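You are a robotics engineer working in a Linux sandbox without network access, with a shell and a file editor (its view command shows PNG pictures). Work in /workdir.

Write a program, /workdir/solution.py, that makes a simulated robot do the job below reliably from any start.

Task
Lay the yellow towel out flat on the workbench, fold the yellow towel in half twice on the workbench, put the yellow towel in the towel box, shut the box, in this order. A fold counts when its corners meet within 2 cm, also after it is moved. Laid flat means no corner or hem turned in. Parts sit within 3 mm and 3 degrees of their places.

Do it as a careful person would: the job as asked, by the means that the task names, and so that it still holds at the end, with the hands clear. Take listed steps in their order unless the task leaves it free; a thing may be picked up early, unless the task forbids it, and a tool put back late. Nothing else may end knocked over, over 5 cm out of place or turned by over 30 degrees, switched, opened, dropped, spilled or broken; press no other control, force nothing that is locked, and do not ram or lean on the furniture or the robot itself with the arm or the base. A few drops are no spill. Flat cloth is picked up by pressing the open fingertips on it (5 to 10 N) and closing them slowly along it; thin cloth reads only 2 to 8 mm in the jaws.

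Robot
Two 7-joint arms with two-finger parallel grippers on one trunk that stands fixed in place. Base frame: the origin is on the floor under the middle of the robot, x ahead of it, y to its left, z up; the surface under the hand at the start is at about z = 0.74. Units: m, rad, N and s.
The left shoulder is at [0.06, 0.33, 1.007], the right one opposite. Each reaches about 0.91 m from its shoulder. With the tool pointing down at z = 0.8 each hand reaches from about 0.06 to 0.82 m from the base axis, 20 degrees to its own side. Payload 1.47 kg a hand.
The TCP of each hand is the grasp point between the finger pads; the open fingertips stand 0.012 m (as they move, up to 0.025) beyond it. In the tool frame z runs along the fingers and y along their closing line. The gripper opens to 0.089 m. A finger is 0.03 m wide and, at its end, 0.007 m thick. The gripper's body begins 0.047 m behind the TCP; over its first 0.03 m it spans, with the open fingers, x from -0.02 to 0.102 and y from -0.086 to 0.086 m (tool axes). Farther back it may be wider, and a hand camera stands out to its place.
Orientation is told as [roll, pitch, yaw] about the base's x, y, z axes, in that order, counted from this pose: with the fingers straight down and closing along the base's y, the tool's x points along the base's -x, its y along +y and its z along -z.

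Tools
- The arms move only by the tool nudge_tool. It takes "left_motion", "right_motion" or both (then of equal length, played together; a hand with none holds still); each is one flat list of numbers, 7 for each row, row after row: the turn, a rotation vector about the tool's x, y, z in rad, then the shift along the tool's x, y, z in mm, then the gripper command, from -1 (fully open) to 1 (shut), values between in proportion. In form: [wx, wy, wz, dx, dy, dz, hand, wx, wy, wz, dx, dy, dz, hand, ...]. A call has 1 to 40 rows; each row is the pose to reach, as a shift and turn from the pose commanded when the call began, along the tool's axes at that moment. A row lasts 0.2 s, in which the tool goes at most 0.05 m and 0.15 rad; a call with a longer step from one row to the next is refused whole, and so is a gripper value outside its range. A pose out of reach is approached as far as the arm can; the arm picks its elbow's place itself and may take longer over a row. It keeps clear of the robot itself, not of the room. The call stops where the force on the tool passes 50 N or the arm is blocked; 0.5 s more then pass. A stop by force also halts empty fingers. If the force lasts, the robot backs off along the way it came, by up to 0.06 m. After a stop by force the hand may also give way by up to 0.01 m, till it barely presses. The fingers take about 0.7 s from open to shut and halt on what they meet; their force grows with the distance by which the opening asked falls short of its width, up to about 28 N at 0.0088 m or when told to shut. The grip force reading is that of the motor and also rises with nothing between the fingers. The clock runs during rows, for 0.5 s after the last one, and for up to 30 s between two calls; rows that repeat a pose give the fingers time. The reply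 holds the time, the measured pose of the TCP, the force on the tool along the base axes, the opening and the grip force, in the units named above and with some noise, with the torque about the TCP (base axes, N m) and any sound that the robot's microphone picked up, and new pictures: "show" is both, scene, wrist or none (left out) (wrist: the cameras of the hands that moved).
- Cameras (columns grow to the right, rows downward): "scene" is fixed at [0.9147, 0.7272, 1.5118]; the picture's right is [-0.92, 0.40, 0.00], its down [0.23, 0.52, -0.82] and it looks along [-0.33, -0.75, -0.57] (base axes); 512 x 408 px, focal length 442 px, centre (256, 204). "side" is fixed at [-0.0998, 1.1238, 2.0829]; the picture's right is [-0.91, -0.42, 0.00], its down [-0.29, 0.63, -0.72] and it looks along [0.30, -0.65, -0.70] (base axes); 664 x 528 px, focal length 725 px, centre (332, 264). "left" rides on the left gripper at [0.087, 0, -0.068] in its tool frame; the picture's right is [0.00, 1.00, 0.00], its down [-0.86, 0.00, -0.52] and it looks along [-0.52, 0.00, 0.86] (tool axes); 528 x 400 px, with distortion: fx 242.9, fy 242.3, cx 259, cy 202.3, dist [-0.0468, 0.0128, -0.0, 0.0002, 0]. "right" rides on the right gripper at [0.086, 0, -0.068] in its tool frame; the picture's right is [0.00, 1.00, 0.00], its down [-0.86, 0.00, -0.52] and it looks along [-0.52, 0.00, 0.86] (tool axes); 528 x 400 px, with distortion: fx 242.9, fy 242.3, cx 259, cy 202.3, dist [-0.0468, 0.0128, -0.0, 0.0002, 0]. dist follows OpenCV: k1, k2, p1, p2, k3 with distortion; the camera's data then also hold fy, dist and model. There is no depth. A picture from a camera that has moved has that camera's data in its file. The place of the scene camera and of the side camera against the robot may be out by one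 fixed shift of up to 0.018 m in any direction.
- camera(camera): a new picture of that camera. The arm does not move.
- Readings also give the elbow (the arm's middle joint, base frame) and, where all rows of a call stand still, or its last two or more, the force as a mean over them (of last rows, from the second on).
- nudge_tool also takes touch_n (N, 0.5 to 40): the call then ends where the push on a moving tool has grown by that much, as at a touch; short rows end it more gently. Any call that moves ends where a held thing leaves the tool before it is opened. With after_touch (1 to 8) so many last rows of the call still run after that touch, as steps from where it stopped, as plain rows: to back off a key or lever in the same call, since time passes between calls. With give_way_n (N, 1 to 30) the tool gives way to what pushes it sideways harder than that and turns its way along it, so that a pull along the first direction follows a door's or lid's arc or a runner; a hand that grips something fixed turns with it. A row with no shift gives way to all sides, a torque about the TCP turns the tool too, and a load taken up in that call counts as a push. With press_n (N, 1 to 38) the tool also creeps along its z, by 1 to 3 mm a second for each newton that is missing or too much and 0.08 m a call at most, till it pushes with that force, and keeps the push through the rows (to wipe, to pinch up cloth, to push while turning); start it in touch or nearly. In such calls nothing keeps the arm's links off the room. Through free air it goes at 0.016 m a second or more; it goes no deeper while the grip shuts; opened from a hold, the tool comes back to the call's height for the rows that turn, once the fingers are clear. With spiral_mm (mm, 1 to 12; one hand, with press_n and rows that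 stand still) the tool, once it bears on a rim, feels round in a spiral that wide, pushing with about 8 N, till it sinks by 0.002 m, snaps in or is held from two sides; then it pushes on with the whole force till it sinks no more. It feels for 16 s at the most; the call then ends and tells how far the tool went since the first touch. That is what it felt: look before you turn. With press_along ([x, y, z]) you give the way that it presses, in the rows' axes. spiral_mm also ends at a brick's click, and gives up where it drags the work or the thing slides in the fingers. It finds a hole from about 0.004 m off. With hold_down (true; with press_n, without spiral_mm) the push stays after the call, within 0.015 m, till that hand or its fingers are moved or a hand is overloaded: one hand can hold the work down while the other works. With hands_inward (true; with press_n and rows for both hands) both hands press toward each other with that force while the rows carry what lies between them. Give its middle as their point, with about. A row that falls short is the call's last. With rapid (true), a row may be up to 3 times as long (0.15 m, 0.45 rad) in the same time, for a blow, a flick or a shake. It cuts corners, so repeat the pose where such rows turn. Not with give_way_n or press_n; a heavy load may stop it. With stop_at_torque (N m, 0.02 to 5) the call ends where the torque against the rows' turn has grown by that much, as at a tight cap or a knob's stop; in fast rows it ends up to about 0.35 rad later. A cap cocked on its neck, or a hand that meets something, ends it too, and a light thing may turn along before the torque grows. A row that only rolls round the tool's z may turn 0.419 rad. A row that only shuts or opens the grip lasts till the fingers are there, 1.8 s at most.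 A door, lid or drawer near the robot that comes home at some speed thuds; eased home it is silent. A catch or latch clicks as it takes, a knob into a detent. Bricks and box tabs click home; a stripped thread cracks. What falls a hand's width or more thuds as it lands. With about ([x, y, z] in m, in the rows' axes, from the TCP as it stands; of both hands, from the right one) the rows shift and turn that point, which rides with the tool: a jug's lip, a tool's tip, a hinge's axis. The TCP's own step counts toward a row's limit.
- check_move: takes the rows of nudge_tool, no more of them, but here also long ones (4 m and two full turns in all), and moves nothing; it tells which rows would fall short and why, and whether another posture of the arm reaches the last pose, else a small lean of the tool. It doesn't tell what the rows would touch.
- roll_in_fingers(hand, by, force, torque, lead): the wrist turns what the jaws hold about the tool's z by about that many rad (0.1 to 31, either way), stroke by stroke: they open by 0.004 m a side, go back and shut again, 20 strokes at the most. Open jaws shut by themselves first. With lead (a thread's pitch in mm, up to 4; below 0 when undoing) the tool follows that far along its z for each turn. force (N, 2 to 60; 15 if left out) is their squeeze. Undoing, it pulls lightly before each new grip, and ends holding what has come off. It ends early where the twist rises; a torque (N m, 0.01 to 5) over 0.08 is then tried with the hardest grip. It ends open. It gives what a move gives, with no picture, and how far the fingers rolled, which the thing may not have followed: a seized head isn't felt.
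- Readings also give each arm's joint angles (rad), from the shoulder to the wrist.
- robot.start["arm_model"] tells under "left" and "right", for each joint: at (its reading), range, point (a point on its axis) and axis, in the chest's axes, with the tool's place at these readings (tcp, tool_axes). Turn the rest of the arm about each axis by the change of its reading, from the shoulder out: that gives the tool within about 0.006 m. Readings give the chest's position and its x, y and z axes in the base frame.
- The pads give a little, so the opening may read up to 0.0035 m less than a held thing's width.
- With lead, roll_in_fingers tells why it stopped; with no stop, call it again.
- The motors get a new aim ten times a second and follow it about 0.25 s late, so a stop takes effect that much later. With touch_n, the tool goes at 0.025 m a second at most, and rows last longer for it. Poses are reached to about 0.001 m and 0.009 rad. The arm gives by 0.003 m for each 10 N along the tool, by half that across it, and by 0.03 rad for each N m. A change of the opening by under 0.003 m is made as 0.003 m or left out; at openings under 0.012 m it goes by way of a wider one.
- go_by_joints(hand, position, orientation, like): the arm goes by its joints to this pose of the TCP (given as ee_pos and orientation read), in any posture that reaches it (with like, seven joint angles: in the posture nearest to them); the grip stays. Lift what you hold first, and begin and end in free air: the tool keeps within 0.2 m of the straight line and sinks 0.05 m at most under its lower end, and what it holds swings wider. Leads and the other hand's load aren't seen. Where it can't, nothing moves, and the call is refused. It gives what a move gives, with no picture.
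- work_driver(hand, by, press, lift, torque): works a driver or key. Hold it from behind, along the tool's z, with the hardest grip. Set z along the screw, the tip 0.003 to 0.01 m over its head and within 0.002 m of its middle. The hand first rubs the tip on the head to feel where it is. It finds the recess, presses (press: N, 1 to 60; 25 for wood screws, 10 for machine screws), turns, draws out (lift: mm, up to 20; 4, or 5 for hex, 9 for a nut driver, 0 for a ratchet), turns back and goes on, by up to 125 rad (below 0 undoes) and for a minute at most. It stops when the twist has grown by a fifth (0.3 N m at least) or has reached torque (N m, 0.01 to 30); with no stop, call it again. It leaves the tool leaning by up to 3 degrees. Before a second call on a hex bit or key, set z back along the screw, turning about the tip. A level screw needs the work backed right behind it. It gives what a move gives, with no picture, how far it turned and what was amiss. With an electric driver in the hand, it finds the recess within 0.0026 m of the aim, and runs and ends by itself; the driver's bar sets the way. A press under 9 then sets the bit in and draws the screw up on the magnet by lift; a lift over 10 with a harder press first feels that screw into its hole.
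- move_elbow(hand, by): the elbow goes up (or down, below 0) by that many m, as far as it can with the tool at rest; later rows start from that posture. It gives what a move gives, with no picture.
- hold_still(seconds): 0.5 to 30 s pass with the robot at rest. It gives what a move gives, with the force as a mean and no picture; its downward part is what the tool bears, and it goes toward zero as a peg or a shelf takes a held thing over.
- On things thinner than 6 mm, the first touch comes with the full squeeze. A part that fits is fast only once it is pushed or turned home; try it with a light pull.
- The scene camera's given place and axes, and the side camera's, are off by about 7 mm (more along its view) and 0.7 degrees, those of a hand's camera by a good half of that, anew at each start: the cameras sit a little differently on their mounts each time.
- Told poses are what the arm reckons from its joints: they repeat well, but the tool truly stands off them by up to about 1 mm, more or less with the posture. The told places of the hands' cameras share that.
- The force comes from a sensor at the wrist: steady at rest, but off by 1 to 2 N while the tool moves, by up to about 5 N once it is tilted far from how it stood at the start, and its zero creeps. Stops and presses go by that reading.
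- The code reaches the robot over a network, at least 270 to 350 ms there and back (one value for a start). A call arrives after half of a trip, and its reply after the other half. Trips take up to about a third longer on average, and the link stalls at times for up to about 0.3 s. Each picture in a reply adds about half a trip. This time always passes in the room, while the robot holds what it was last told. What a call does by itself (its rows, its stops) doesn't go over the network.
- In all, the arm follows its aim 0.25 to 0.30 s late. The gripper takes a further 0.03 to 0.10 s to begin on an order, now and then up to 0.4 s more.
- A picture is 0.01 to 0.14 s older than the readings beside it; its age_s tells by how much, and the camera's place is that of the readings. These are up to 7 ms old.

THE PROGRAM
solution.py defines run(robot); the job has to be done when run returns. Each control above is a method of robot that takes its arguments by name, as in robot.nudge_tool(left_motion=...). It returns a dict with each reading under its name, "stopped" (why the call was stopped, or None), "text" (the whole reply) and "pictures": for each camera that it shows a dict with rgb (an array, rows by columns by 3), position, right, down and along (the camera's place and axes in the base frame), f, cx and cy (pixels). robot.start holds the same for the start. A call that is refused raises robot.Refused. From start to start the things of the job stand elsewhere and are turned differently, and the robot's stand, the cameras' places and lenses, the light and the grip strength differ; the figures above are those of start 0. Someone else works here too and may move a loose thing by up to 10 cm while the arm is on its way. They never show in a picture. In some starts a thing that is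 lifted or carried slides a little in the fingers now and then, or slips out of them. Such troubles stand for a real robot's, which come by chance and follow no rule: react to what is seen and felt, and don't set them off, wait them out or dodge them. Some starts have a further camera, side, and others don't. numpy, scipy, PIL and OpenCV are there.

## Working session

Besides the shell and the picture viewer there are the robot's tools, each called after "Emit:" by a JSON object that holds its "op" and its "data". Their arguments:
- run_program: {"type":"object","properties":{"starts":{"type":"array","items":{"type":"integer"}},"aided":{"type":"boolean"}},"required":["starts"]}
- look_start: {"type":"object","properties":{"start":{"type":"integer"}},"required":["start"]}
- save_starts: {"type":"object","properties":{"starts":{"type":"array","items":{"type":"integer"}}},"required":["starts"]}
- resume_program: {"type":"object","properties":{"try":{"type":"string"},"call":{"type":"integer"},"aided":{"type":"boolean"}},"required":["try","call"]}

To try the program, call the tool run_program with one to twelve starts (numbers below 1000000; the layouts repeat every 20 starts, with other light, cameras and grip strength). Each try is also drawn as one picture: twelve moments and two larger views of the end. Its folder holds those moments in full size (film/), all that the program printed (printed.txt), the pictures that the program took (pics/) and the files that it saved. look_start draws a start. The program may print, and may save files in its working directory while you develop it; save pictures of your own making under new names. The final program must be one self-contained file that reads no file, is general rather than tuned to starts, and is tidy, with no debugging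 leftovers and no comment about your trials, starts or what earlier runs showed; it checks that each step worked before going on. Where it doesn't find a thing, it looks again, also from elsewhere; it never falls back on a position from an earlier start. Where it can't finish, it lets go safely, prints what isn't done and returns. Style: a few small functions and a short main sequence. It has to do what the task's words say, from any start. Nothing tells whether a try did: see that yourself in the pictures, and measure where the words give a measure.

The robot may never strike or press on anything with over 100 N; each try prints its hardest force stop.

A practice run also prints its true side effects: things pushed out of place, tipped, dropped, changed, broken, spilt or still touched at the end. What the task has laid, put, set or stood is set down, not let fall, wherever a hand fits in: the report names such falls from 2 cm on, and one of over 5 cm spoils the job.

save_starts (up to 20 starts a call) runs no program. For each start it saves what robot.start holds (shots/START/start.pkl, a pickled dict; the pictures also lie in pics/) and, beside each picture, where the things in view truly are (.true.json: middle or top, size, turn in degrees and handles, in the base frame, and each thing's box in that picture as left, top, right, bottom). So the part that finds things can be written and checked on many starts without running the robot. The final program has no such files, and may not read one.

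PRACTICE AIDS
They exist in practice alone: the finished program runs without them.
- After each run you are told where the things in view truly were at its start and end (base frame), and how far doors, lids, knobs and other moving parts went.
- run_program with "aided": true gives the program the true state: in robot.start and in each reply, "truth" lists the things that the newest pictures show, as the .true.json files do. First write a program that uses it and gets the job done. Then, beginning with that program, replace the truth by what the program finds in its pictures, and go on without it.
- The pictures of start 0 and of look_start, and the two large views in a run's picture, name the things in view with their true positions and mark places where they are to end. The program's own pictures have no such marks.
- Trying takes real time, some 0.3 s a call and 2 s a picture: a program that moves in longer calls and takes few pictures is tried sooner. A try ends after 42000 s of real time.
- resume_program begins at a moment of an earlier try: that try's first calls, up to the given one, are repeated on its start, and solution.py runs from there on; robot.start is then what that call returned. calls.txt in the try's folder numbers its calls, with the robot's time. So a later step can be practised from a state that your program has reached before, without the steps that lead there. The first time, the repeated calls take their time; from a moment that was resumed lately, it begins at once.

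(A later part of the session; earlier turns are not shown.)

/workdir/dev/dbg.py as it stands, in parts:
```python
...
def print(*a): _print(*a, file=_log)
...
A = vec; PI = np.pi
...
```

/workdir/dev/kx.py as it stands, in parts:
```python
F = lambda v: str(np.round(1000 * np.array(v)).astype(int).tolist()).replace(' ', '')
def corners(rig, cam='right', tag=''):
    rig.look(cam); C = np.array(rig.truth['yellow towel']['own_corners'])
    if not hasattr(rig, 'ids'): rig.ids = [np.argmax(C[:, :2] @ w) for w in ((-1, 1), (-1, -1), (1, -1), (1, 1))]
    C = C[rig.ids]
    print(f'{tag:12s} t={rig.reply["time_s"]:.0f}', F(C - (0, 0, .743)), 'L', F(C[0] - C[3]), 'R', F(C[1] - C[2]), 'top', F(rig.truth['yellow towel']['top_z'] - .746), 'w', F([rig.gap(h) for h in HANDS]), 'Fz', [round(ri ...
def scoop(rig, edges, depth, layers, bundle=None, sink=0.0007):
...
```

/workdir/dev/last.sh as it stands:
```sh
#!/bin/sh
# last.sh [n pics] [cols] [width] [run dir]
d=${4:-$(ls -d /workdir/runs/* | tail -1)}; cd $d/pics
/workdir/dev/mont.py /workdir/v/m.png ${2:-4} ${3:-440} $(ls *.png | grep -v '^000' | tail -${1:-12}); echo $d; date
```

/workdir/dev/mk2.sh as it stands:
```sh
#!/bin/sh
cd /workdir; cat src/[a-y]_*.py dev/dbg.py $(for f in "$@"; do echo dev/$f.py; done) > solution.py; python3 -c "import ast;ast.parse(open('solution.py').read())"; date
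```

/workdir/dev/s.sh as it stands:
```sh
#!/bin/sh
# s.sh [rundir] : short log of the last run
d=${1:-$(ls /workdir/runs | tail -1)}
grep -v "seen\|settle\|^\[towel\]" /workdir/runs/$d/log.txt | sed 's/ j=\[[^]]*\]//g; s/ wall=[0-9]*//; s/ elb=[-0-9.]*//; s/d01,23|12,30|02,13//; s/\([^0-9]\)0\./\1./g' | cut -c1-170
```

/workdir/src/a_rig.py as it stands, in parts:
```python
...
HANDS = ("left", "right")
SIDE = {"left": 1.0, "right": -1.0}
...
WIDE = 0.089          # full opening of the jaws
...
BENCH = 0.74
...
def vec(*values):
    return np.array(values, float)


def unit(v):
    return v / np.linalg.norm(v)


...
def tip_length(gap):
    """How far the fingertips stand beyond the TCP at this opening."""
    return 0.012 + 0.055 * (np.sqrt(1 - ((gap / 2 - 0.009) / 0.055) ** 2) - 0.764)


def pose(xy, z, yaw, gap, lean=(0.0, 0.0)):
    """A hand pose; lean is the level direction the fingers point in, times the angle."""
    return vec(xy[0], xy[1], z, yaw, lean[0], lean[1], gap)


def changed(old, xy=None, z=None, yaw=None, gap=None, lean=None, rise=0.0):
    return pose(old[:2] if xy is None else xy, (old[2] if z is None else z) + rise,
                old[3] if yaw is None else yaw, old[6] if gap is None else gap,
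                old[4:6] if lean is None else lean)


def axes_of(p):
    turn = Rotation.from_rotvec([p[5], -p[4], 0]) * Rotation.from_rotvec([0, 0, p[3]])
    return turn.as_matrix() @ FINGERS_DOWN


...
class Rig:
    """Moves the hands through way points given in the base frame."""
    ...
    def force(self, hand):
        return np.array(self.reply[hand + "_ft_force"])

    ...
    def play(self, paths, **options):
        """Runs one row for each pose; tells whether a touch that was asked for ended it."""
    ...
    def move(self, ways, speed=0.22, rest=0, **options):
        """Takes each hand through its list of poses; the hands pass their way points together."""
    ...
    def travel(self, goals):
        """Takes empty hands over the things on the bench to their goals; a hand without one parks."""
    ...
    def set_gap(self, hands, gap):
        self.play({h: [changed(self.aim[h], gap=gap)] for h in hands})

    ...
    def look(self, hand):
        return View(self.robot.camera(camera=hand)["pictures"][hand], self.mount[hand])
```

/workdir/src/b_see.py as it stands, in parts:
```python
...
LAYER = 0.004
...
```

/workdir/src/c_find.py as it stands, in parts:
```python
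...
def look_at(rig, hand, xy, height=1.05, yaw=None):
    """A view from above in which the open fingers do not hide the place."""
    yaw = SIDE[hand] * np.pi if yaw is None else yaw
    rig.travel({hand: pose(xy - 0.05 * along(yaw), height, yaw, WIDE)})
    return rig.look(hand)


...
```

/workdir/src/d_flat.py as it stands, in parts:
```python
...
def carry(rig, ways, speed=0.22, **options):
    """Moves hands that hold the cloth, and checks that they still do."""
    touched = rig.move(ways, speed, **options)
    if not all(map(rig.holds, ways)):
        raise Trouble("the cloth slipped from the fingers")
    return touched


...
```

View /workdir/v/m.png

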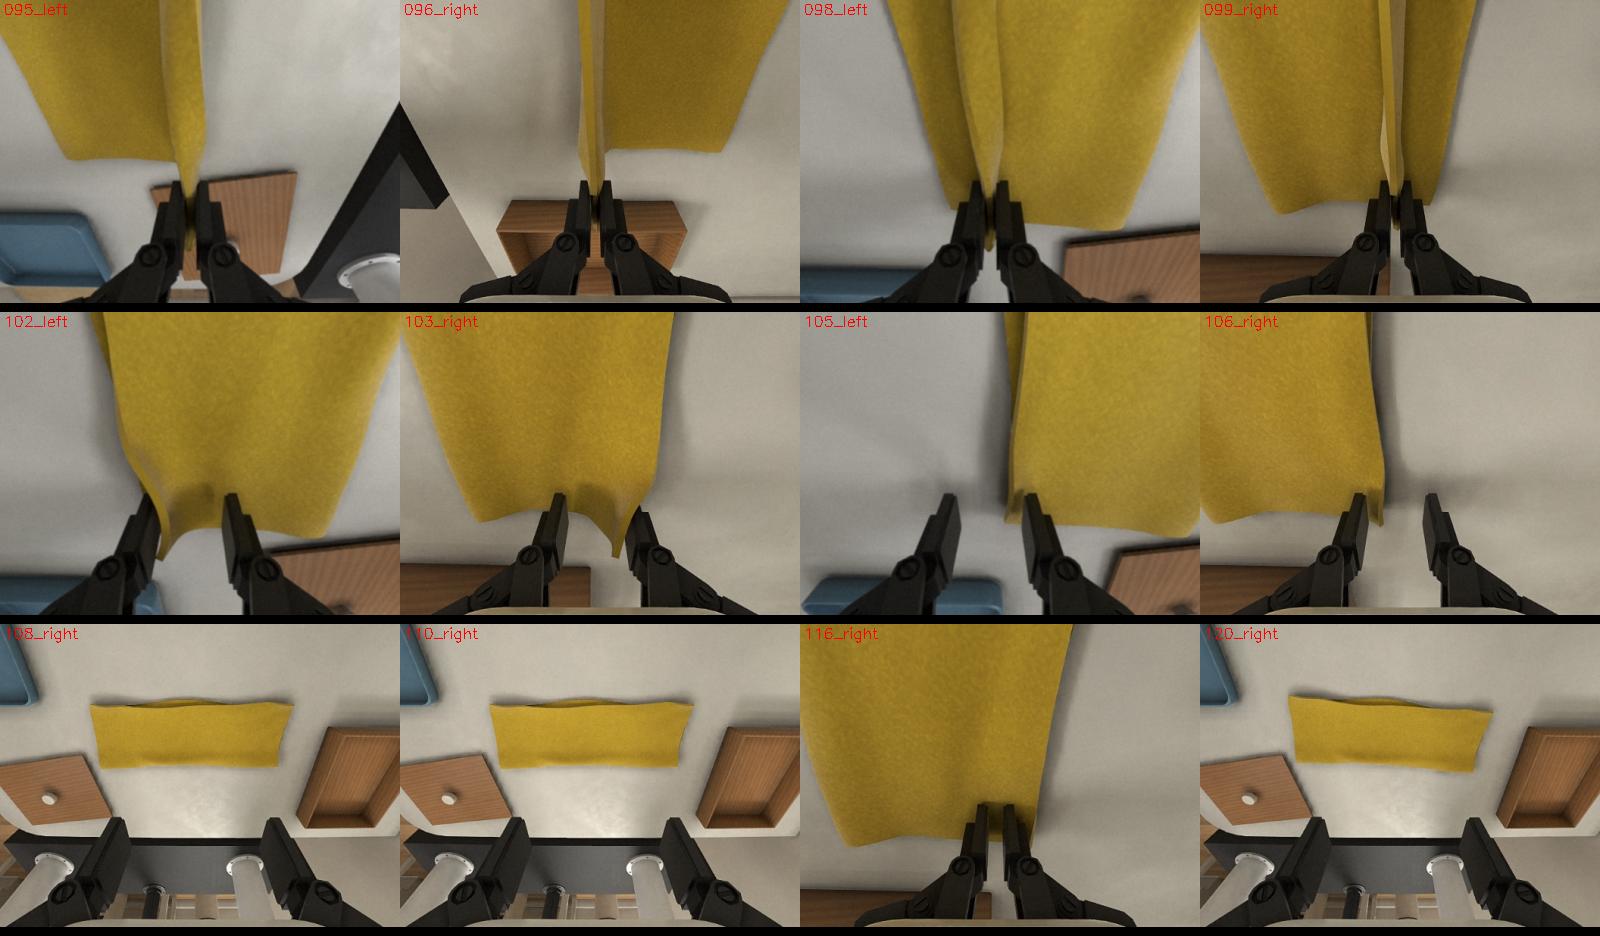

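```bash
cd /workdir
python3 - <<'E'
import re
s=open('/workdir/dev/kx.py').read()
s=s.replace("""    print(f'{tag:12s} t={rig.reply["time_s"]:.0f}', F(C - (0, 0, .743)), 'L', F(C[0] - C[3]), 'R', F(C[1] - C[2]), 'top',""",
"""    rel = ['A1', F(C[3] - (0, 0, .743)), 'A2', F(C[0] - C[3])] + (['B2-B1', F(C[1] - C[2])] if np.linalg.norm(C[2] - C[3]) > 0.1 else ['B2', F(C[1] - C[3]), 'B1', F(C[2] - C[3]), 'MAX', F(max(np.linalg.norm((a - b)[:2]) for a in C for b in C))])
    print(f'{tag:9s} t={rig.reply["time_s"]:.0f}', *rel, 'top',""").replace("[round(rig.force(h)[2], 1) for h in HANDS]","[round(float(rig.force(h)[2]), 1) for h in HANDS]")
s=s.replace("if not hasattr(rig, 'ids'): rig.ids =","if IDS: rig.ids = IDS\n    if not hasattr(rig, 'ids'): print('IDS', [int(np.argmax(C[:, :2] @ w)) for w in ((-1, 1), (-1, -1), (1, -1), (1, 1))]); rig.ids =")
s="IDS = None\n"+s+'''
def flip1(rig, C, shear=0.009, d=0.032):
    X = A(1, 0); Y = A(0, 1)
    near = {'left': C[0, :2] - 0.02 * Y, 'right': C[1, :2] + 0.02 * Y}; far = {'left': C[3, :2] + (shear - 0.022) * Y, 'right': C[2, :2] + (shear + 0.022) * Y}
    start = scoop(rig, {h: (near[h], X, SIDE[h] * PI / 2) for h in HANDS}, d, 1)
    corners(rig, 'left', 'pinched')
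    end = {h: changed(start[h], xy=far[h] - (d + 0.013) * X, z=0.785) for h in HANDS}
    arc = ((0.06, 0.035), (0.42, 0.095), (0.6, 0.095), (0.97, 0.02), (1, 0))
    carry(rig, {h: [changed(start[h] + (end[h] - start[h]) * s, rise=r) for s, r in arc] for h in HANDS}, 0.15)
    rig.set_gap(HANDS, 0.04)
    rig.move({h: [changed(end[h], xy=end[h][:2] + 0.05 * X, gap=0.04)] for h in HANDS}, speed=0.06)
    look_at(rig, 'right', (far['left'] + far['right']) / 2 - 0.07 * X); return corners(rig, tag='fold1')
def flip2(rig, C, d=0.048, off=0.06, back=0.004, zend=0.795, steps=False):
    across = unit(C[3, :2] - C[2, :2]); mid = -off * A(across[1], -across[0])
    start = scoop(rig, {'right': (C[2, :2] + mid, across, -PI)}, d, 2)['right']; corners(rig, tag='pinched')
    end = changed(start, xy=C[3, :2] + mid - (d + back) * across, z=zend)
    arc = ((0.06, 0.035), (0.42, 0.13), (0.6, 0.13), (0.97, 0.025), (1, 0))
    carry(rig, {"right": [changed(start + (end - start) * share, rise=rise) for share, rise in arc]}, 0.15); corners(rig, tag='over')
    rig.set_gap(["right"], 0.055); corners(rig, tag='open')
    rig.move({"right": [changed(end, xy=end[:2] + 0.05 * across, gap=0.055)]}, speed=0.06); corners(rig, tag='wiped')
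    look_at(rig, 'right', C[3, :2] + mid - 0.1 * across, 1.0); return corners(rig, tag='fold2')
'''
open('/workdir/dev/kx.py','w').write(s)
E
cat > dev/k1.py <<'E'
def run(robot):
    rig = Rig(robot); rig.aside['right'] = -0.55
    C = corners(rig); C = flip1(rig, C); C = flip2(rig, C)
    rig.travel({'right': pose(C[3, :2] + (-0.02, 0.0), 0.86, -1.5 * PI, WIDE)}); rig.look('right')
E
sh dev/mk2.sh kx k1
cat > dev/k.sh <<'E'
#!/bin/sh
# k.sh n cols width : short log + montage
sh /workdir/dev/s.sh | grep -v '^\[carried\|^\[edge\|^    true\|^==\|quad'; [ -n "$1" ] && sh /workdir/dev/last.sh $1 $2 $3 || date
E
```

```text
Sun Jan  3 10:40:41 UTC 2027
```

Emit:
{"op": "resume_program", "data": {"try": "025_start1", "call": 62, "aided": true}}

```text
start 1: the program ran to its end; ended at 207 s after 28 calls; force stops 0; side effects: none; picture: runs/029_start1/film.png
truly, at the start (base frame, m): yellow towel middle [0.69, 0.242, 0.762], its own corners [[0.717, 0.187, 0.76], [0.795, 0.307, 0.796], [0.594, 0.331, 0.776], [0.592, 0.151, 0.747]], 33% lying open; workbench top [0.597, -0.195, 0.74], turned -90.0 degrees; towel box top [0.417, -0.535, 0.745], turned -90.0 degrees; towel box lid middle [0.366, 0.204, 0.757], turned 8.0 degrees; drip tray middle [0.69, 0.238, 0.754], turned -90.0 degrees; towel box middle [0.417, -0.535, 0.767], turned -90.0 degrees
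truly, at the end (base frame, m): yellow towel middle [0.519, -0.047, 0.752], its own corners [[0.591, 0.045, 0.751], [0.579, 0.039, 0.762], [0.581, 0.049, 0.743], [0.576, 0.055, 0.745]], 28% lying open; workbench top [0.597, -0.195, 0.74], turned -90.0 degrees; towel box top [0.417, -0.535, 0.745], turned -90.0 degrees; towel box lid middle [0.366, 0.204, 0.757], turned 8.0 degrees; drip tray middle [0.69, 0.238, 0.754], turned -90.0 degrees
```

```bash
cd /workdir; sh dev/k.sh 8 4 400; grep camera runs/029*/calls.txt | tail -16 | tr '\n' ';'
```

```text
IDS [3, 0, 1, 2]
          t=150 A1 [578,48,0] A2 [-270,-20,16] B2-B1 [-274,4,5] top 13 w [89,89] Fz [.0, .1]
down      t=158 A1 [578,48,0] A2 [-274,-20,10] B2-B1 [-274,4,3] top 7 w [39,39] Fz [2.8, 2.1]
pinched   t=166 A1 [575,49,0] A2 [-246,-25,13] B2-B1 [-249,5,0] top 17 w [7,6] Fz [2.5, 3.5]
fold1     t=178 A1 [580,48,0] A2 [-4,6,8] B2-B1 [13,11,15] top 17 w [89,89] Fz [.0, -.2]
down      t=184 A1 [580,48,0] A2 [-4,6,8] B2-B1 [12,11,15] top 17 w [89,55] Fz [.1, 1.3]
pinched   t=189 A1 [580,48,0] A2 [-4,5,8] B2-B1 [30,12,32] top 30 w [89,7] Fz [.3, 1.9]
over      t=194 A1 [581,49,0] A2 [-5,5,5] B2 [11,-31,55] B1 [-8,-74,23] MAX 79 top 59 w [89,7] Fz [-.3, .0]
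open      t=196 A1 [581,49,0] A2 [-5,6,2] B2 [11,-14,35] B1 [-3,-30,47] MAX 36 top 46 w [89,55] Fz [-.1, .0]
wiped     t=198 A1 [581,49,0] A2 [-5,6,2] B2 [10,-4,8] B1 [-2,-10,19] MAX 18 top 33 w [89,55] Fz [.0, -.2]
fold2     t=201 A1 [581,49,0] A2 [-5,6,2] B2 [10,-4,8] B1 [-2,-10,19] MAX 18 top 33 w [89,89] Fz [.1, -.1]
/workdir/runs/029_start1
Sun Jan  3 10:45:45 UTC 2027
40 87.4 s camera;51 118.5 s camera;62 150.3 s camera;63 150.8 s camera;66 158.1 s camera;68 166.4 s camera;73 178.7 s camera;74 179.2 s camera;77 184.9 s camera;79 189.3 s camera;81 194.1 s camera;83 196.4 s camera;85 198.8 s camera;87 201.7 s camera;88 202.4 s camera;90 206.7 s camera;
```

View /workdir/v/m.png

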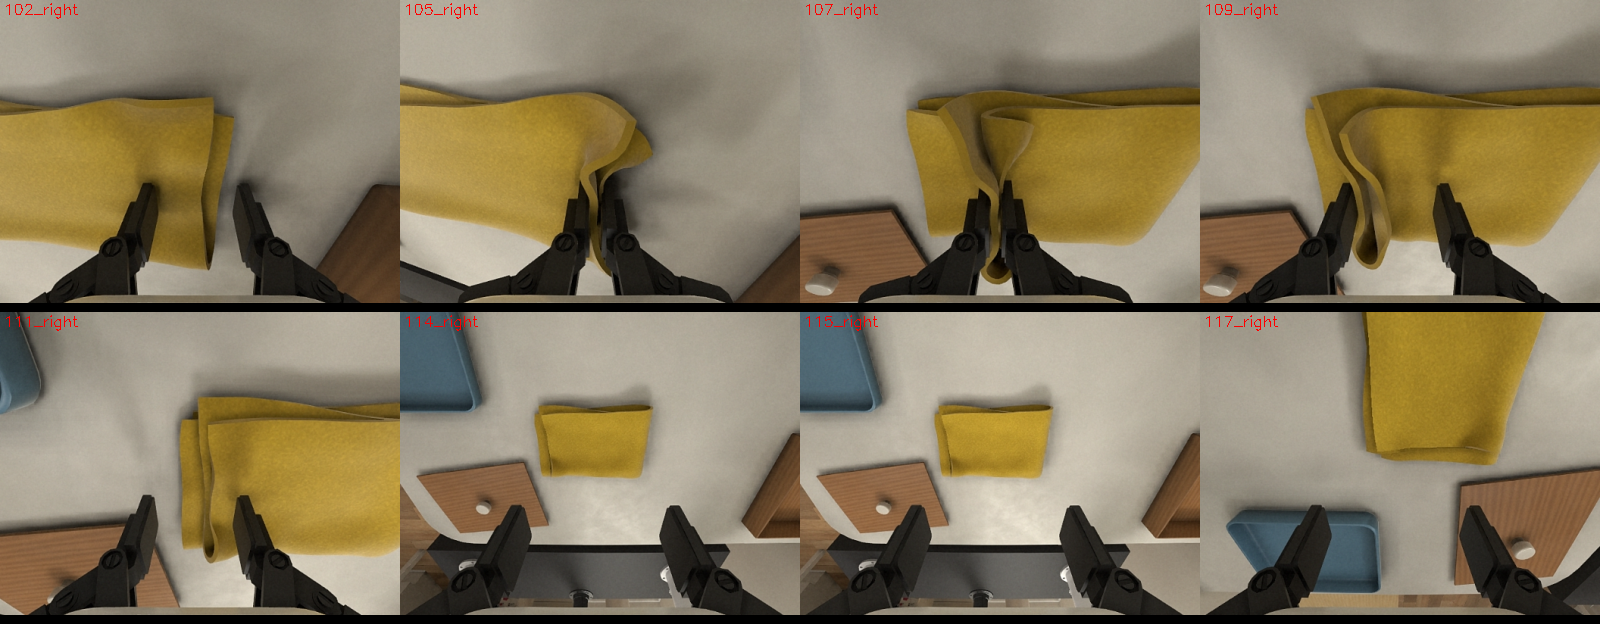

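```bash
cd /workdir; python3 - <<'E'
s=open('/workdir/dev/kx.py').read()
s=s.replace("(['B2-B1', F(C[1] - C[2])] if","(['| B1', F(C[2] - (0, 0, .743)), 'B2', F(C[1] - C[2])] if").replace("IDS = None","IDS = [3, 0, 1, 2]")
s+='''
def finger_pose(xy, z, yaw, gap, toward, tilt):
    """pose with the tip of the finger on the side `toward` at (xy, z); fingers lean toward it by tilt"""
    p = pose((0, 0), 0, yaw, gap, toward * tilt)
    p[:3] = vec(*xy, z) - vec(*(toward * np.cos(tilt)), np.sin(tilt)) * gap / 2 - axes_of(p)[:, 2] * tip_length(gap)
    return p
'''
open('/workdir/dev/kx.py','w').write(s)
E
cat > dev/k1.py <<'E'
def run(robot):
    rig = Rig(robot); rig.aside['right'] = -0.55
    C = corners(rig); X = A(1, 0); Y = A(0, 1); d = 0.032; shear = .009
    near = {'left': C[0, :2] - 0.02 * Y, 'right': C[1, :2] + 0.02 * Y}; far = {'left': C[3, :2] + (shear - 0.022) * Y, 'right': C[2, :2] + (shear + 0.022) * Y}
    start = scoop(rig, {h: (near[h], X, SIDE[h] * PI / 2) for h in HANDS}, d, 1)
    corners(rig, 'left', 'pinched')
    pin = {h: far[h] - (d + 0.008) * X for h in HANDS}
    at = lambda h, dx, z, gap: finger_pose(pin[h] + dx * X, BENCH + z, start[h][3], gap, -X, 0)
    end = {h: at(h, 0, 0.020, 0) for h in HANDS}
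    arc = ((0.06, 0.035), (0.42, 0.095), (0.6, 0.095), (0.97, 0.02), (1, 0))
    for i, (s, r) in enumerate(arc):
        carry(rig, {h: [changed(start[h] + (end[h] - start[h]) * s, rise=r)] for h in HANDS}, 0.15); corners(rig, 'left', f'arc{i}')
    rig.move({h: [at(h, 0, 0.008, 0)] for h in HANDS}, speed=0.04); corners(rig, 'left', 'pinned')
    rig.play({h: [at(h, -0.003, 0.008, g) for g in np.linspace(0.008, 0.045, 5)] for h in HANDS}); corners(rig, 'left', 'open'); rig.look('right')
    rig.move({h: [at(h, -0.008, 0.028, 0.045)] for h in HANDS}, speed=0.06); corners(rig, 'left', 'raised'); rig.look('right')
    rig.move({h: [at(h, 0.01, 0.026, 0.045), at(h, 0.024, 0.016, 0.045)] for h in HANDS}, speed=0.06); corners(rig, 'left', 'wiped'); rig.look('right')
    rig.move({h: [at(h, 0.026, 0.008, 0.045)] for h in HANDS}, speed=0.06); corners(rig, 'left', 'pat')
    look_at(rig, 'right', A(.5, -.16)); corners(rig, tag='fold1')
E
sh dev/mk2.sh kx k1
```

```text
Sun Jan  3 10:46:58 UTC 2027
```

Emit:
{"op": "resume_program", "data": {"try": "025_start1", "call": 62, "aided": true}}

```text
start 1: the program ran to its end; ended at 195 s after 32 calls; force stops 0; side effects: none; picture: runs/030_start1/film.png
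truly, at the start (base frame, m): yellow towel middle [0.69, 0.242, 0.762], its own corners [[0.717, 0.187, 0.76], [0.795, 0.307, 0.796], [0.594, 0.331, 0.776], [0.592, 0.151, 0.747]], 33% lying open; workbench top [0.597, -0.195, 0.74], turned -90.0 degrees; towel box top [0.417, -0.535, 0.745], turned -90.0 degrees; towel box lid middle [0.366, 0.204, 0.757], turned 8.0 degrees; drip tray middle [0.69, 0.238, 0.754], turned -90.0 degrees; towel box middle [0.417, -0.535, 0.767], turned -90.0 degrees
truly, at the end (base frame, m): yellow towel middle [0.519, -0.142, 0.747], its own corners [[0.599, -0.336, 0.759], [0.584, -0.344, 0.743], [0.579, 0.05, 0.743], [0.577, 0.052, 0.751]], 53% lying open; workbench top [0.597, -0.195, 0.74], turned -90.0 degrees; towel box top [0.417, -0.535, 0.745], turned -90.0 degrees; towel box lid middle [0.366, 0.204, 0.757], turned 8.0 degrees
```

```bash
cd /workdir; sh dev/k.sh 8 4 400
```

```text
          t=150 A1 [578,48,0] A2 [-270,-20,16] | B1 [582,-352,0] B2 [-274,4,5] top 13 w [89,89] Fz [.0, .1]
down      t=158 A1 [578,48,0] A2 [-274,-20,10] | B1 [582,-352,0] B2 [-274,4,3] top 7 w [39,39] Fz [2.8, 2.1]
pinched   t=166 A1 [575,49,0] A2 [-246,-25,13] | B1 [582,-352,0] B2 [-249,5,0] top 17 w [7,6] Fz [2.5, 3.5]
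arc0      t=168 A1 [575,49,0] A2 [-235,-23,49] | B1 [580,-352,0] B2 [-238,6,34] top 52 w [7,6] Fz [.0, .2]
arc1      t=170 A1 [578,48,0] A2 [-162,-14,114] | B1 [580,-352,0] B2 [-163,9,101] top 117 w [7,6] Fz [-.2, -.1]
arc2      t=172 A1 [581,48,0] A2 [-129,-8,117] | B1 [579,-351,0] B2 [-123,10,103] top 120 w [7,6] Fz [-.1, -.1]
arc3      t=174 A1 [581,49,0] A2 [-51,-1,49] | B1 [578,-350,0] B2 [-45,12,34] top 52 w [7,6] Fz [-.1, .0]
arc4      t=176 A1 [581,49,0] A2 [-45,1,29] | B1 [581,-344,0] B2 [-41,6,15] top 32 w [7,6] Fz [.0, .6]
pinned    t=178 A1 [577,50,0] A2 [-41,0,19] | B1 [581,-343,0] B2 [-40,4,7] top 22 w [7,6] Fz [1.3, 7.2]
open      t=181 A1 [578,49,0] A2 [-4,0,16] | B1 [583,-344,0] B2 [-5,19,43] top 40 w [45,45] Fz [2.2, .8]
raised    t=183 A1 [579,49,0] A2 [-3,2,10] | B1 [582,-344,0] B2 [-13,20,45] top 42 w [45,45] Fz [.2, -.2]
wiped     t=186 A1 [579,49,0] A2 [-3,2,10] | B1 [583,-344,0] B2 [15,8,15] top 17 w [45,45] Fz [.1, -.2]
pat       t=188 A1 [580,50,0] A2 [-2,2,5] | B1 [584,-344,0] B2 [13,8,17] top 16 w [45,46] Fz [1.0, 1.1]
fold1     t=194 A1 [579,50,0] A2 [-2,2,8] | B1 [584,-344,0] B2 [15,8,16] top 16 w [89,89] Fz [.3, -.1]
/workdir/runs/030_start1
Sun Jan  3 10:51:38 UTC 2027
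```

View /workdir/v/m.png

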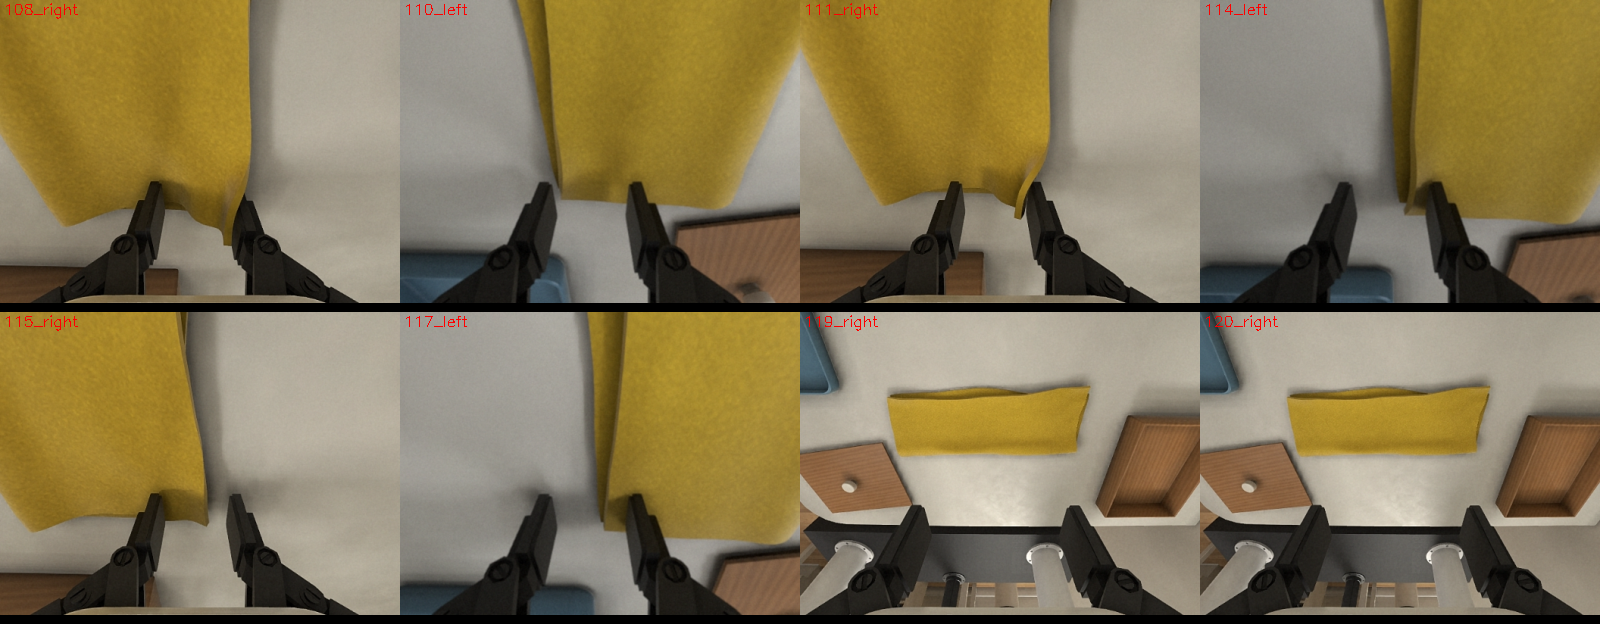

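```bash
cd /workdir; sed -i 's/arc = ((0.06, 0.035), (0.42, 0.095), (0.6, 0.095), (0.97, 0.02), (1, 0))/arc = ((0.06, 0.03), (0.3, 0.055), (0.75, 0.045), (0.97, 0.015), (1, 0))/; s/corners(rig, .left., f.arc{i}.)/corners(rig, "right", f"arc{i}")/; s/; rig.look(.right.)//' dev/k1.py; sed -i "s/corners(rig, 'left',/corners(rig, 'right',/" dev/k1.py; sh dev/mk2.sh kx k1
```

```text
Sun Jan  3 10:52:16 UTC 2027
```

Emit:
{"op": "resume_program", "data": {"try": "025_start1", "call": 62, "aided": true}}

```text
start 1: the program ran to its end; ended at 194 s after 29 calls; force stops 0; side effects: none; picture: runs/031_start1/film.png
truly, at the start (base frame, m): yellow towel middle [0.69, 0.242, 0.762], its own corners [[0.717, 0.187, 0.76], [0.795, 0.307, 0.796], [0.594, 0.331, 0.776], [0.592, 0.151, 0.747]], 33% lying open; workbench top [0.597, -0.195, 0.74], turned -90.0 degrees; towel box top [0.417, -0.535, 0.745], turned -90.0 degrees; towel box lid middle [0.366, 0.204, 0.757], turned 8.0 degrees; drip tray middle [0.69, 0.238, 0.754], turned -90.0 degrees; towel box middle [0.417, -0.535, 0.767], turned -90.0 degrees
truly, at the end (base frame, m): yellow towel middle [0.516, -0.145, 0.747], its own corners [[0.577, -0.347, 0.755], [0.577, -0.351, 0.743], [0.578, 0.047, 0.743], [0.575, 0.048, 0.756]], 52% lying open; workbench top [0.597, -0.195, 0.74], turned -90.0 degrees; towel box top [0.417, -0.535, 0.745], turned -90.0 degrees; towel box lid middle [0.366, 0.204, 0.757], turned 8.0 degrees
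```

```bash
cd /workdir; sh dev/k.sh 12 4 360
```

```text
          t=150 A1 [578,48,0] A2 [-270,-20,16] | B1 [582,-352,0] B2 [-274,4,5] top 13 w [89,89] Fz [.0, .1]
down      t=158 A1 [578,48,0] A2 [-273,-20,6] | B1 [582,-352,0] B2 [-274,4,3] top 6 w [39,39] Fz [3.8, 1.7]
pinched   t=166 A1 [576,49,0] A2 [-244,-21,6] | B1 [582,-352,0] B2 [-249,5,0] top 17 w [7,6] Fz [2.3, 3.6]
arc0      t=168 A1 [575,48,0] A2 [-233,-18,36] | B1 [581,-352,0] B2 [-239,5,30] top 47 w [6,6] Fz [-.2, .0]
arc1      t=171 A1 [576,48,0] A2 [-185,-13,65] | B1 [581,-352,0] B2 [-189,7,59] top 76 w [6,5] Fz [.1, .0]
arc2      t=173 A1 [578,48,0] A2 [-93,-1,63] | B1 [581,-352,0] B2 [-93,12,57] top 73 w [6,5] Fz [.1, .0]
arc3      t=175 A1 [578,48,0] A2 [-49,4,37] | B1 [581,-352,0] B2 [-47,13,30] top 47 w [6,5] Fz [.0, .0]
arc4      t=177 A1 [579,48,0] A2 [-42,6,22] | B1 [580,-351,0] B2 [-40,12,16] top 33 w [6,5] Fz [.0, -.1]
pinned    t=179 A1 [578,48,0] A2 [-40,7,12] | B1 [576,-351,0] B2 [-35,12,5] top 22 w [6,5] Fz [1.9, 3.3]
open      t=181 A1 [578,47,0] A2 [-8,0,21] | B1 [577,-351,0] B2 [-4,3,15] top 20 w [46,45] Fz [2.0, .9]
raised    t=183 A1 [578,47,0] A2 [-5,1,17] | B1 [577,-351,0] B2 [-2,4,14] top 20 w [45,45] Fz [-.2, -.1]
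wiped     t=186 A1 [578,47,0] A2 [-5,1,16] | B1 [577,-351,0] B2 [-2,4,14] top 20 w [45,45] Fz [.0, -.3]
pat       t=187 A1 [578,46,0] A2 [-1,1,5] | B1 [577,-351,-1] B2 [0,4,5] top 20 w [45,45] Fz [1.1, 1.6]
fold1     t=192 A1 [578,47,0] A2 [-3,1,13] | B1 [577,-351,0] B2 [0,4,12] top 20 w [89,89] Fz [.1, .0]
/workdir/runs/031_start1
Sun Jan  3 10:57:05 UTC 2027
```

View /workdir/v/m.png

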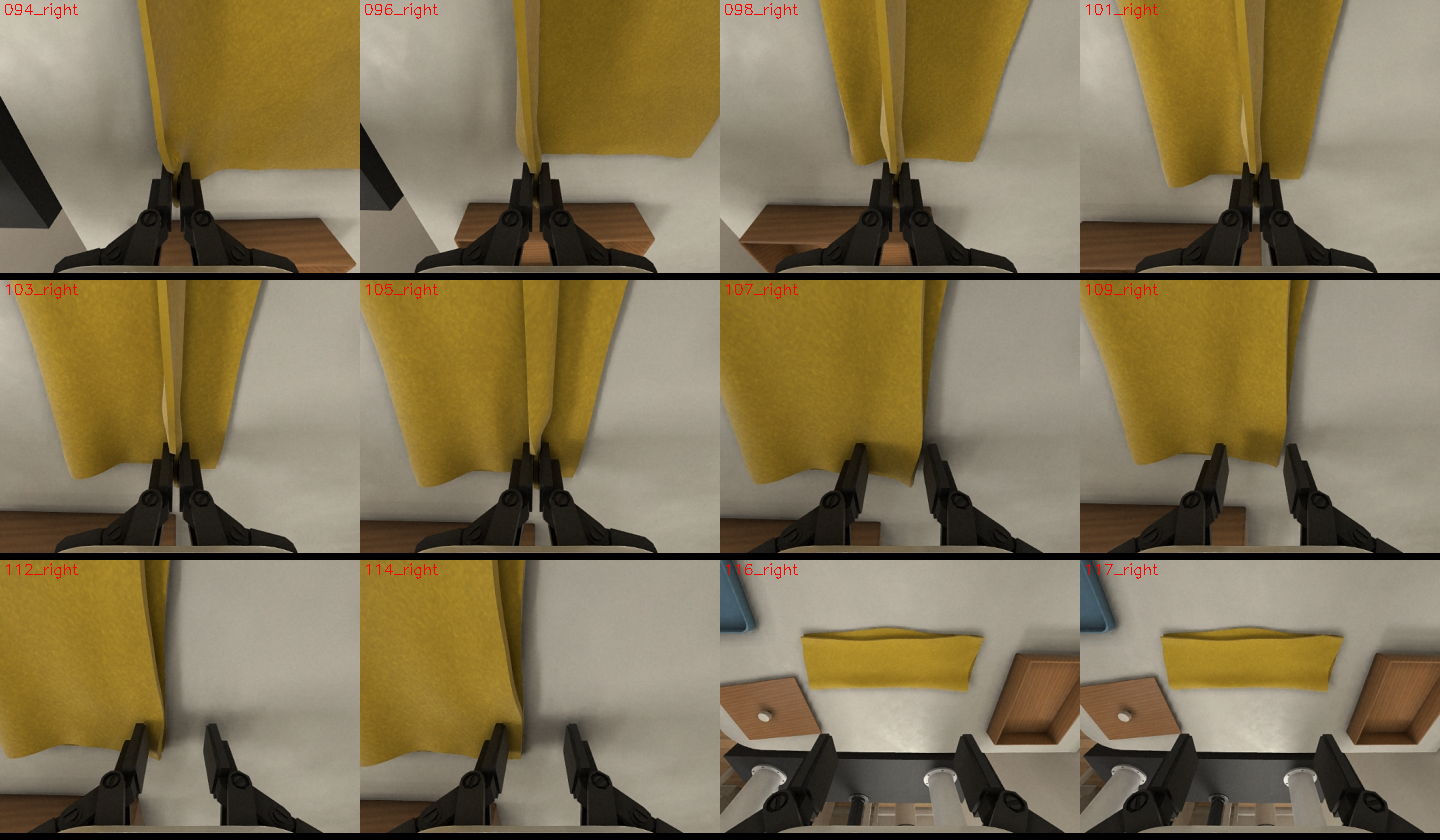

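```bash
cd /workdir
ls runs | tail -3; cat dev/k1.py; cat dev/kx.py; tail -8 runs/031_start1/calls.txt
```

```text
029_start1
030_start1
031_start1
def run(robot):
    rig = Rig(robot); rig.aside['right'] = -0.55
    C = corners(rig); X = A(1, 0); Y = A(0, 1); d = 0.032; shear = .009
    near = {'left': C[0, :2] - 0.02 * Y, 'right': C[1, :2] + 0.02 * Y}; far = {'left': C[3, :2] + (shear - 0.022) * Y, 'right': C[2, :2] + (shear + 0.022) * Y}
    start = scoop(rig, {h: (near[h], X, SIDE[h] * PI / 2) for h in HANDS}, d, 1)
    corners(rig, 'right', 'pinched')
    pin = {h: far[h] - (d + 0.008) * X for h in HANDS}
    at = lambda h, dx, z, gap: finger_pose(pin[h] + dx * X, BENCH + z, start[h][3], gap, -X, 0)
    end = {h: at(h, 0, 0.020, 0) for h in HANDS}
    arc = ((0.06, 0.03), (0.3, 0.055), (0.75, 0.045), (0.97, 0.015), (1, 0))
    for i, (s, r) in enumerate(arc):
        carry(rig, {h: [changed(start[h] + (end[h] - start[h]) * s, rise=r)] for h in HANDS}, 0.15); corners(rig, "right", f"arc{i}")
    rig.move({h: [at(h, 0, 0.008, 0)] for h in HANDS}, speed=0.04); corners(rig, 'right', 'pinned')
    rig.play({h: [at(h, -0.003, 0.008, g) for g in np.linspace(0.008, 0.045, 5)] for h in HANDS}); corners(rig, 'right', 'open')
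    rig.move({h: [at(h, -0.008, 0.028, 0.045)] for h in HANDS}, speed=0.06); corners(rig, 'right', 'raised')
    rig.move({h: [at(h, 0.01, 0.026, 0.045), at(h, 0.024, 0.016, 0.045)] for h in HANDS}, speed=0.06); corners(rig, 'right', 'wiped')
    rig.move({h: [at(h, 0.026, 0.008, 0.045)] for h in HANDS}, speed=0.06); corners(rig, 'right', 'pat')
    look_at(rig, 'right', A(.5, -.16)); corners(rig, tag='fold1')
IDS = [3, 0, 1, 2]
F = lambda v: str(np.round(1000 * np.array(v)).astype(int).tolist()).replace(' ', '')
def corners(rig, cam='right', tag=''):
    rig.look(cam); C = np.array(rig.truth['yellow towel']['own_corners'])
    if IDS: rig.ids = IDS
    if not hasattr(rig, 'ids'): print('IDS', [int(np.argmax(C[:, :2] @ w)) for w in ((-1, 1), (-1, -1), (1, -1), (1, 1))]); rig.ids = [np.argmax(C[:, :2] @ w) for w in ((-1, 1), (-1, -1), (1, -1), (1, 1))]
    C = C[rig.ids]
    rel = ['A1', F(C[3] - (0, 0, .743)), 'A2', F(C[0] - C[3])] + (['| B1', F(C[2] - (0, 0, .743)), 'B2', F(C[1] - C[2])] if np.linalg.norm(C[2] - C[3]) > 0.1 else ['B2', F(C[1] - C[3]), 'B1', F(C[2] - C[3]), 'MAX', F(max(np.linalg.norm((a - b)[:2]) for a in C for b in C))])
    print(f'{tag:9s} t={rig.reply["time_s"]:.0f}', *rel, 'top', F(rig.truth['yellow towel']['top_z'] - .746), 'w', F([rig.gap(h) for h in HANDS]), 'Fz', [round(float(rig.force(h)[2]), 1) for h in HANDS]); return C
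def scoop(rig, edges, depth, layers, bundle=None, sink=0.0007):
    ways = {}
    for hand, (edge, inward, yaw0) in edges.items():
        pin = vec(*(edge + depth * inward), BENCH + layers * LAYER - sink)
        yaw = yaw0 + wrapped(closing_yaw(inward) - yaw0, np.pi)
        def at(gap):
            tilt = min(0.48, np.arcsin((pin[2] - BENCH - 0.001) / (gap + FINGER)))
            p = pose((0, 0), 0, yaw, gap, inward * tilt)
            p[:3] = pin - vec(*(inward * np.cos(tilt)), np.sin(tilt)) * gap / 2 - axes_of(p)[:, 2] * tip_length(gap)
            return p
        ways[hand] = [at(gap) for gap in np.linspace(depth + 0.007, bundle or 0.011 + 0.0037 * layers, 8)]
    rig.travel({h: changed(w[0], rise=0.024) for h, w in ways.items()})
    rig.move({h: w[:1] for h, w in ways.items()}, speed=0.03, rest=1)
    corners(rig, tag='down')
    rig.play({h: w[1:] + [changed(w[-1], gap=0)] for h, w in ways.items()})
    return {h: changed(rig.aim[h], lean=(0, 0)) for h in ways}
def drag(rig, moves, layers, force=2, gap=0.01):
    zc = BENCH + tip_length(gap) + layers * LAYER
    rig.travel({h: pose(xy, zc + 0.02, SIDE[h] * PI / 2, gap) for h, (xy, d) in moves.items()})
    for h in moves: rig.touch_down(h, zc - 0.006, force)
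    print('   drag z', [F(rig.aim[h][2] - BENCH - tip_length(gap)) for h in moves], [rig.force(h) for h in moves])
    rig.move({h: [changed(rig.aim[h], xy=xy + d)] for h, (xy, d) in moves.items()}, speed=0.04, rest=1)
    corners(rig, tag='dragged')
    rig.move({h: [changed(rig.aim[h], rise=0.03)] for h in moves}, speed=0.06)

def flip1(rig, C, shear=0.009, d=0.032):
    X = A(1, 0); Y = A(0, 1)
    near = {'left': C[0, :2] - 0.02 * Y, 'right': C[1, :2] + 0.02 * Y}; far = {'left': C[3, :2] + (shear - 0.022) * Y, 'right': C[2, :2] + (shear + 0.022) * Y}
    start = scoop(rig, {h: (near[h], X, SIDE[h] * PI / 2) for h in HANDS}, d, 1)
    corners(rig, 'left', 'pinched')
    end = {h: changed(start[h], xy=far[h] - (d + 0.013) * X, z=0.785) for h in HANDS}
    arc = ((0.06, 0.035), (0.42, 0.095), (0.6, 0.095), (0.97, 0.02), (1, 0))
    carry(rig, {h: [changed(start[h] + (end[h] - start[h]) * s, rise=r) for s, r in arc] for h in HANDS}, 0.15)
    rig.set_gap(HANDS, 0.04)
    rig.move({h: [changed(end[h], xy=end[h][:2] + 0.05 * X, gap=0.04)] for h in HANDS}, speed=0.06)
    look_at(rig, 'right', (far['left'] + far['right']) / 2 - 0.07 * X); return corners(rig, tag='fold1')
def flip2(rig, C, d=0.048, off=0.06, back=0.004, zend=0.795, steps=False):
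    across = unit(C[3, :2] - C[2, :2]); mid = -off * A(across[1], -across[0])
    start = scoop(rig, {'right': (C[2, :2] + mid, across, -PI)}, d, 2)['right']; corners(rig, tag='pinched')
    end = changed(start, xy=C[3, :2] + mid - (d + back) * across, z=zend)
    arc = ((0.06, 0.035), (0.42, 0.13), (0.6, 0.13), (0.97, 0.025), (1, 0))
    carry(rig, {"right": [changed(start + (end - start) * share, rise=rise) for share, rise in arc]}, 0.15); corners(rig, tag='over')
    rig.set_gap(["right"], 0.055); corners(rig, tag='open')
    rig.move({"right": [changed(end, xy=end[:2] + 0.05 * across, gap=0.055)]}, speed=0.06); corners(rig, tag='wiped')
    look_at(rig, 'right', C[3, :2] + mid - 0.1 * across, 1.0); return corners(rig, tag='fold2')

def finger_pose(xy, z, yaw, gap, toward, tilt):
    """pose with the tip of the finger on the side `toward` at (xy, z); fingers lean toward it by tilt"""
    p = pose((0, 0), 0, yaw, gap, toward * tilt)
    p[:3] = vec(*xy, z) - vec(*(toward * np.cos(tilt)), np.sin(tilt)) * gap / 2 - axes_of(p)[:, 2] * tip_length(gap)
    return p
84 183.6 s camera
85 185.6 s nudge_tool
86 186.0 s camera
87 187.3 s nudge_tool
88 187.7 s camera
89 192.4 s nudge_tool
90 192.8 s camera
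91 193.4 s camera
```

```bash
cd /workdir; python3 - <<'E'
s=open('/workdir/dev/kx.py').read()
s=s[:s.index('def drag')]+s[s.index('def finger_pose'):]+'''
def flip(rig, jobs, way, d, layers, spare, yaws, apex=0.055, steps=True):
    log = (lambda tag: corners(rig, 'right', tag)) if steps else (lambda tag: 0)
    start = scoop(rig, {h: (a, way, yaws[h]) for h, (a, b) in jobs.items()}, d, layers); log('pinched')
    stack = 2 * layers * LAYER
    at = lambda h, dx, z, gap: finger_pose(jobs[h][1] + (dx - d - spare) * way, BENCH + stack + z, start[h][3], gap, -way, 0)
    end = {h: at(h, 0, 0.012, 0) for h in jobs}
    arc = ((0.06, 0.03), (0.3, apex), (0.75, 0.8 * apex), (0.97, 0.015), (1, 0))
    carry(rig, {h: [changed(start[h] + (end[h] - start[h]) * s, rise=r) for s, r in arc] for h in jobs}, 0.15); log('over')
    rig.move({h: [at(h, 0, 0, 0)] for h in jobs}, speed=0.04); log('pinned')
    wide = d + 0.013
    rig.play({h: [at(h, -0.003 * layers, 0, g) for g in np.linspace(0.008 * layers, wide, 5)] for h in jobs}); log('open')
    rig.move({h: [at(h, -0.008, 0.02, wide), at(h, 0.3 * d, 0.018, wide), at(h, 0.75 * d, 0.008, wide), at(h, 0.8 * d, 0, wide)] for h in jobs}, speed=0.06); log('pat')
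    rig.move({h: [at(h, 0.8 * d, 0.03, wide)] for h in jobs}, speed=0.1)
def flip2(rig, C, d=0.045, off=0.06, spare=0.008, **k):
    across = unit(C[3, :2] - C[2, :2]); mid = -off * A(across[1], -across[0])
    flip(rig, {'right': (C[2, :2] + mid, C[3, :2] + mid)}, across, d, 2, spare, {'right': -PI}, **k)
    look_at(rig, 'right', C[3, :2] + mid - 0.1 * across, 1.0); return corners(rig, tag='fold2')
'''
open('/workdir/dev/kx.py','w').write(s)
E
cat > dev/k1.py <<'E'
def run(robot):
    rig = Rig(robot); rig.aside['right'] = -0.55
    C = corners(rig); C = flip2(rig, C, apex=0.07)
E
sh dev/mk2.sh kx k1
```

```text
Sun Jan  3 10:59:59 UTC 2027
```

Emit:
{"op": "resume_program", "data": {"try": "031_start1", "call": 91, "aided": true}}

```text
start 1: the program ran to its end; ended at 221 s after 18 calls; force stops 0; side effects: none; picture: runs/032_start1/film.png
truly, at the start (base frame, m): yellow towel middle [0.69, 0.242, 0.762], its own corners [[0.717, 0.187, 0.76], [0.795, 0.307, 0.796], [0.594, 0.331, 0.776], [0.592, 0.151, 0.747]], 33% lying open; workbench top [0.597, -0.195, 0.74], turned -90.0 degrees; towel box top [0.417, -0.535, 0.745], turned -90.0 degrees; towel box lid middle [0.366, 0.204, 0.757], turned 8.0 degrees; drip tray middle [0.69, 0.238, 0.754], turned -90.0 degrees; towel box middle [0.417, -0.535, 0.767], turned -90.0 degrees
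truly, at the end (base frame, m): yellow towel middle [0.515, -0.054, 0.753], its own corners [[0.577, 0.043, 0.756], [0.578, 0.031, 0.766], [0.577, 0.044, 0.743], [0.575, 0.044, 0.749]], 28% lying open; workbench top [0.597, -0.195, 0.74], turned -90.0 degrees; towel box top [0.417, -0.535, 0.745], turned -90.0 degrees; towel box lid middle [0.366, 0.204, 0.757], turned 8.0 degrees; drip tray middle [0.69, 0.238, 0.754], turned -90.0 degrees
```

```bash
cd /workdir; sh dev/k.sh 8 4 380
```

```text
          t=193 A1 [578,47,0] A2 [-3,1,13] | B1 [577,-351,0] B2 [0,4,12] top 20 w [89,89] Fz [.1, .0]
down      t=199 A1 [578,47,0] A2 [-3,1,13] | B1 [577,-351,0] B2 [0,4,11] top 20 w [89,52] Fz [.0, 1.2]
pinched   t=203 A1 [578,44,0] A2 [-3,0,14] | B1 [561,-347,0] B2 [11,15,39] top 36 w [89,7] Fz [.3, 5.5]
over      t=208 A1 [579,45,0] A2 [-3,0,12] B2 [-2,-46,62] B1 [-11,-81,23] MAX 82 top 59 w [89,7] Fz [.1, .9]
pinned    t=210 A1 [578,45,0] A2 [-3,0,11] B2 [-4,-42,56] B1 [-11,-78,23] MAX 79 top 53 w [89,7] Fz [.1, 4.8]
open      t=212 A1 [577,41,0] A2 [-2,1,6] B2 [-4,0,12] B1 [-14,-68,38] MAX 70 top 35 w [89,59] Fz [.3, 3.3]
pat       t=215 A1 [577,44,0] A2 [-2,0,7] B2 [-1,-1,14] B1 [-1,-12,25] MAX 12 top 30 w [89,59] Fz [.1, 3.4]
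fold2     t=220 A1 [577,44,0] A2 [-2,0,6] B2 [0,-1,13] B1 [1,-13,23] MAX 13 top 30 w [89,89] Fz [.4, -.1]
/workdir/runs/032_start1
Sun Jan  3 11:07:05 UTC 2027
```

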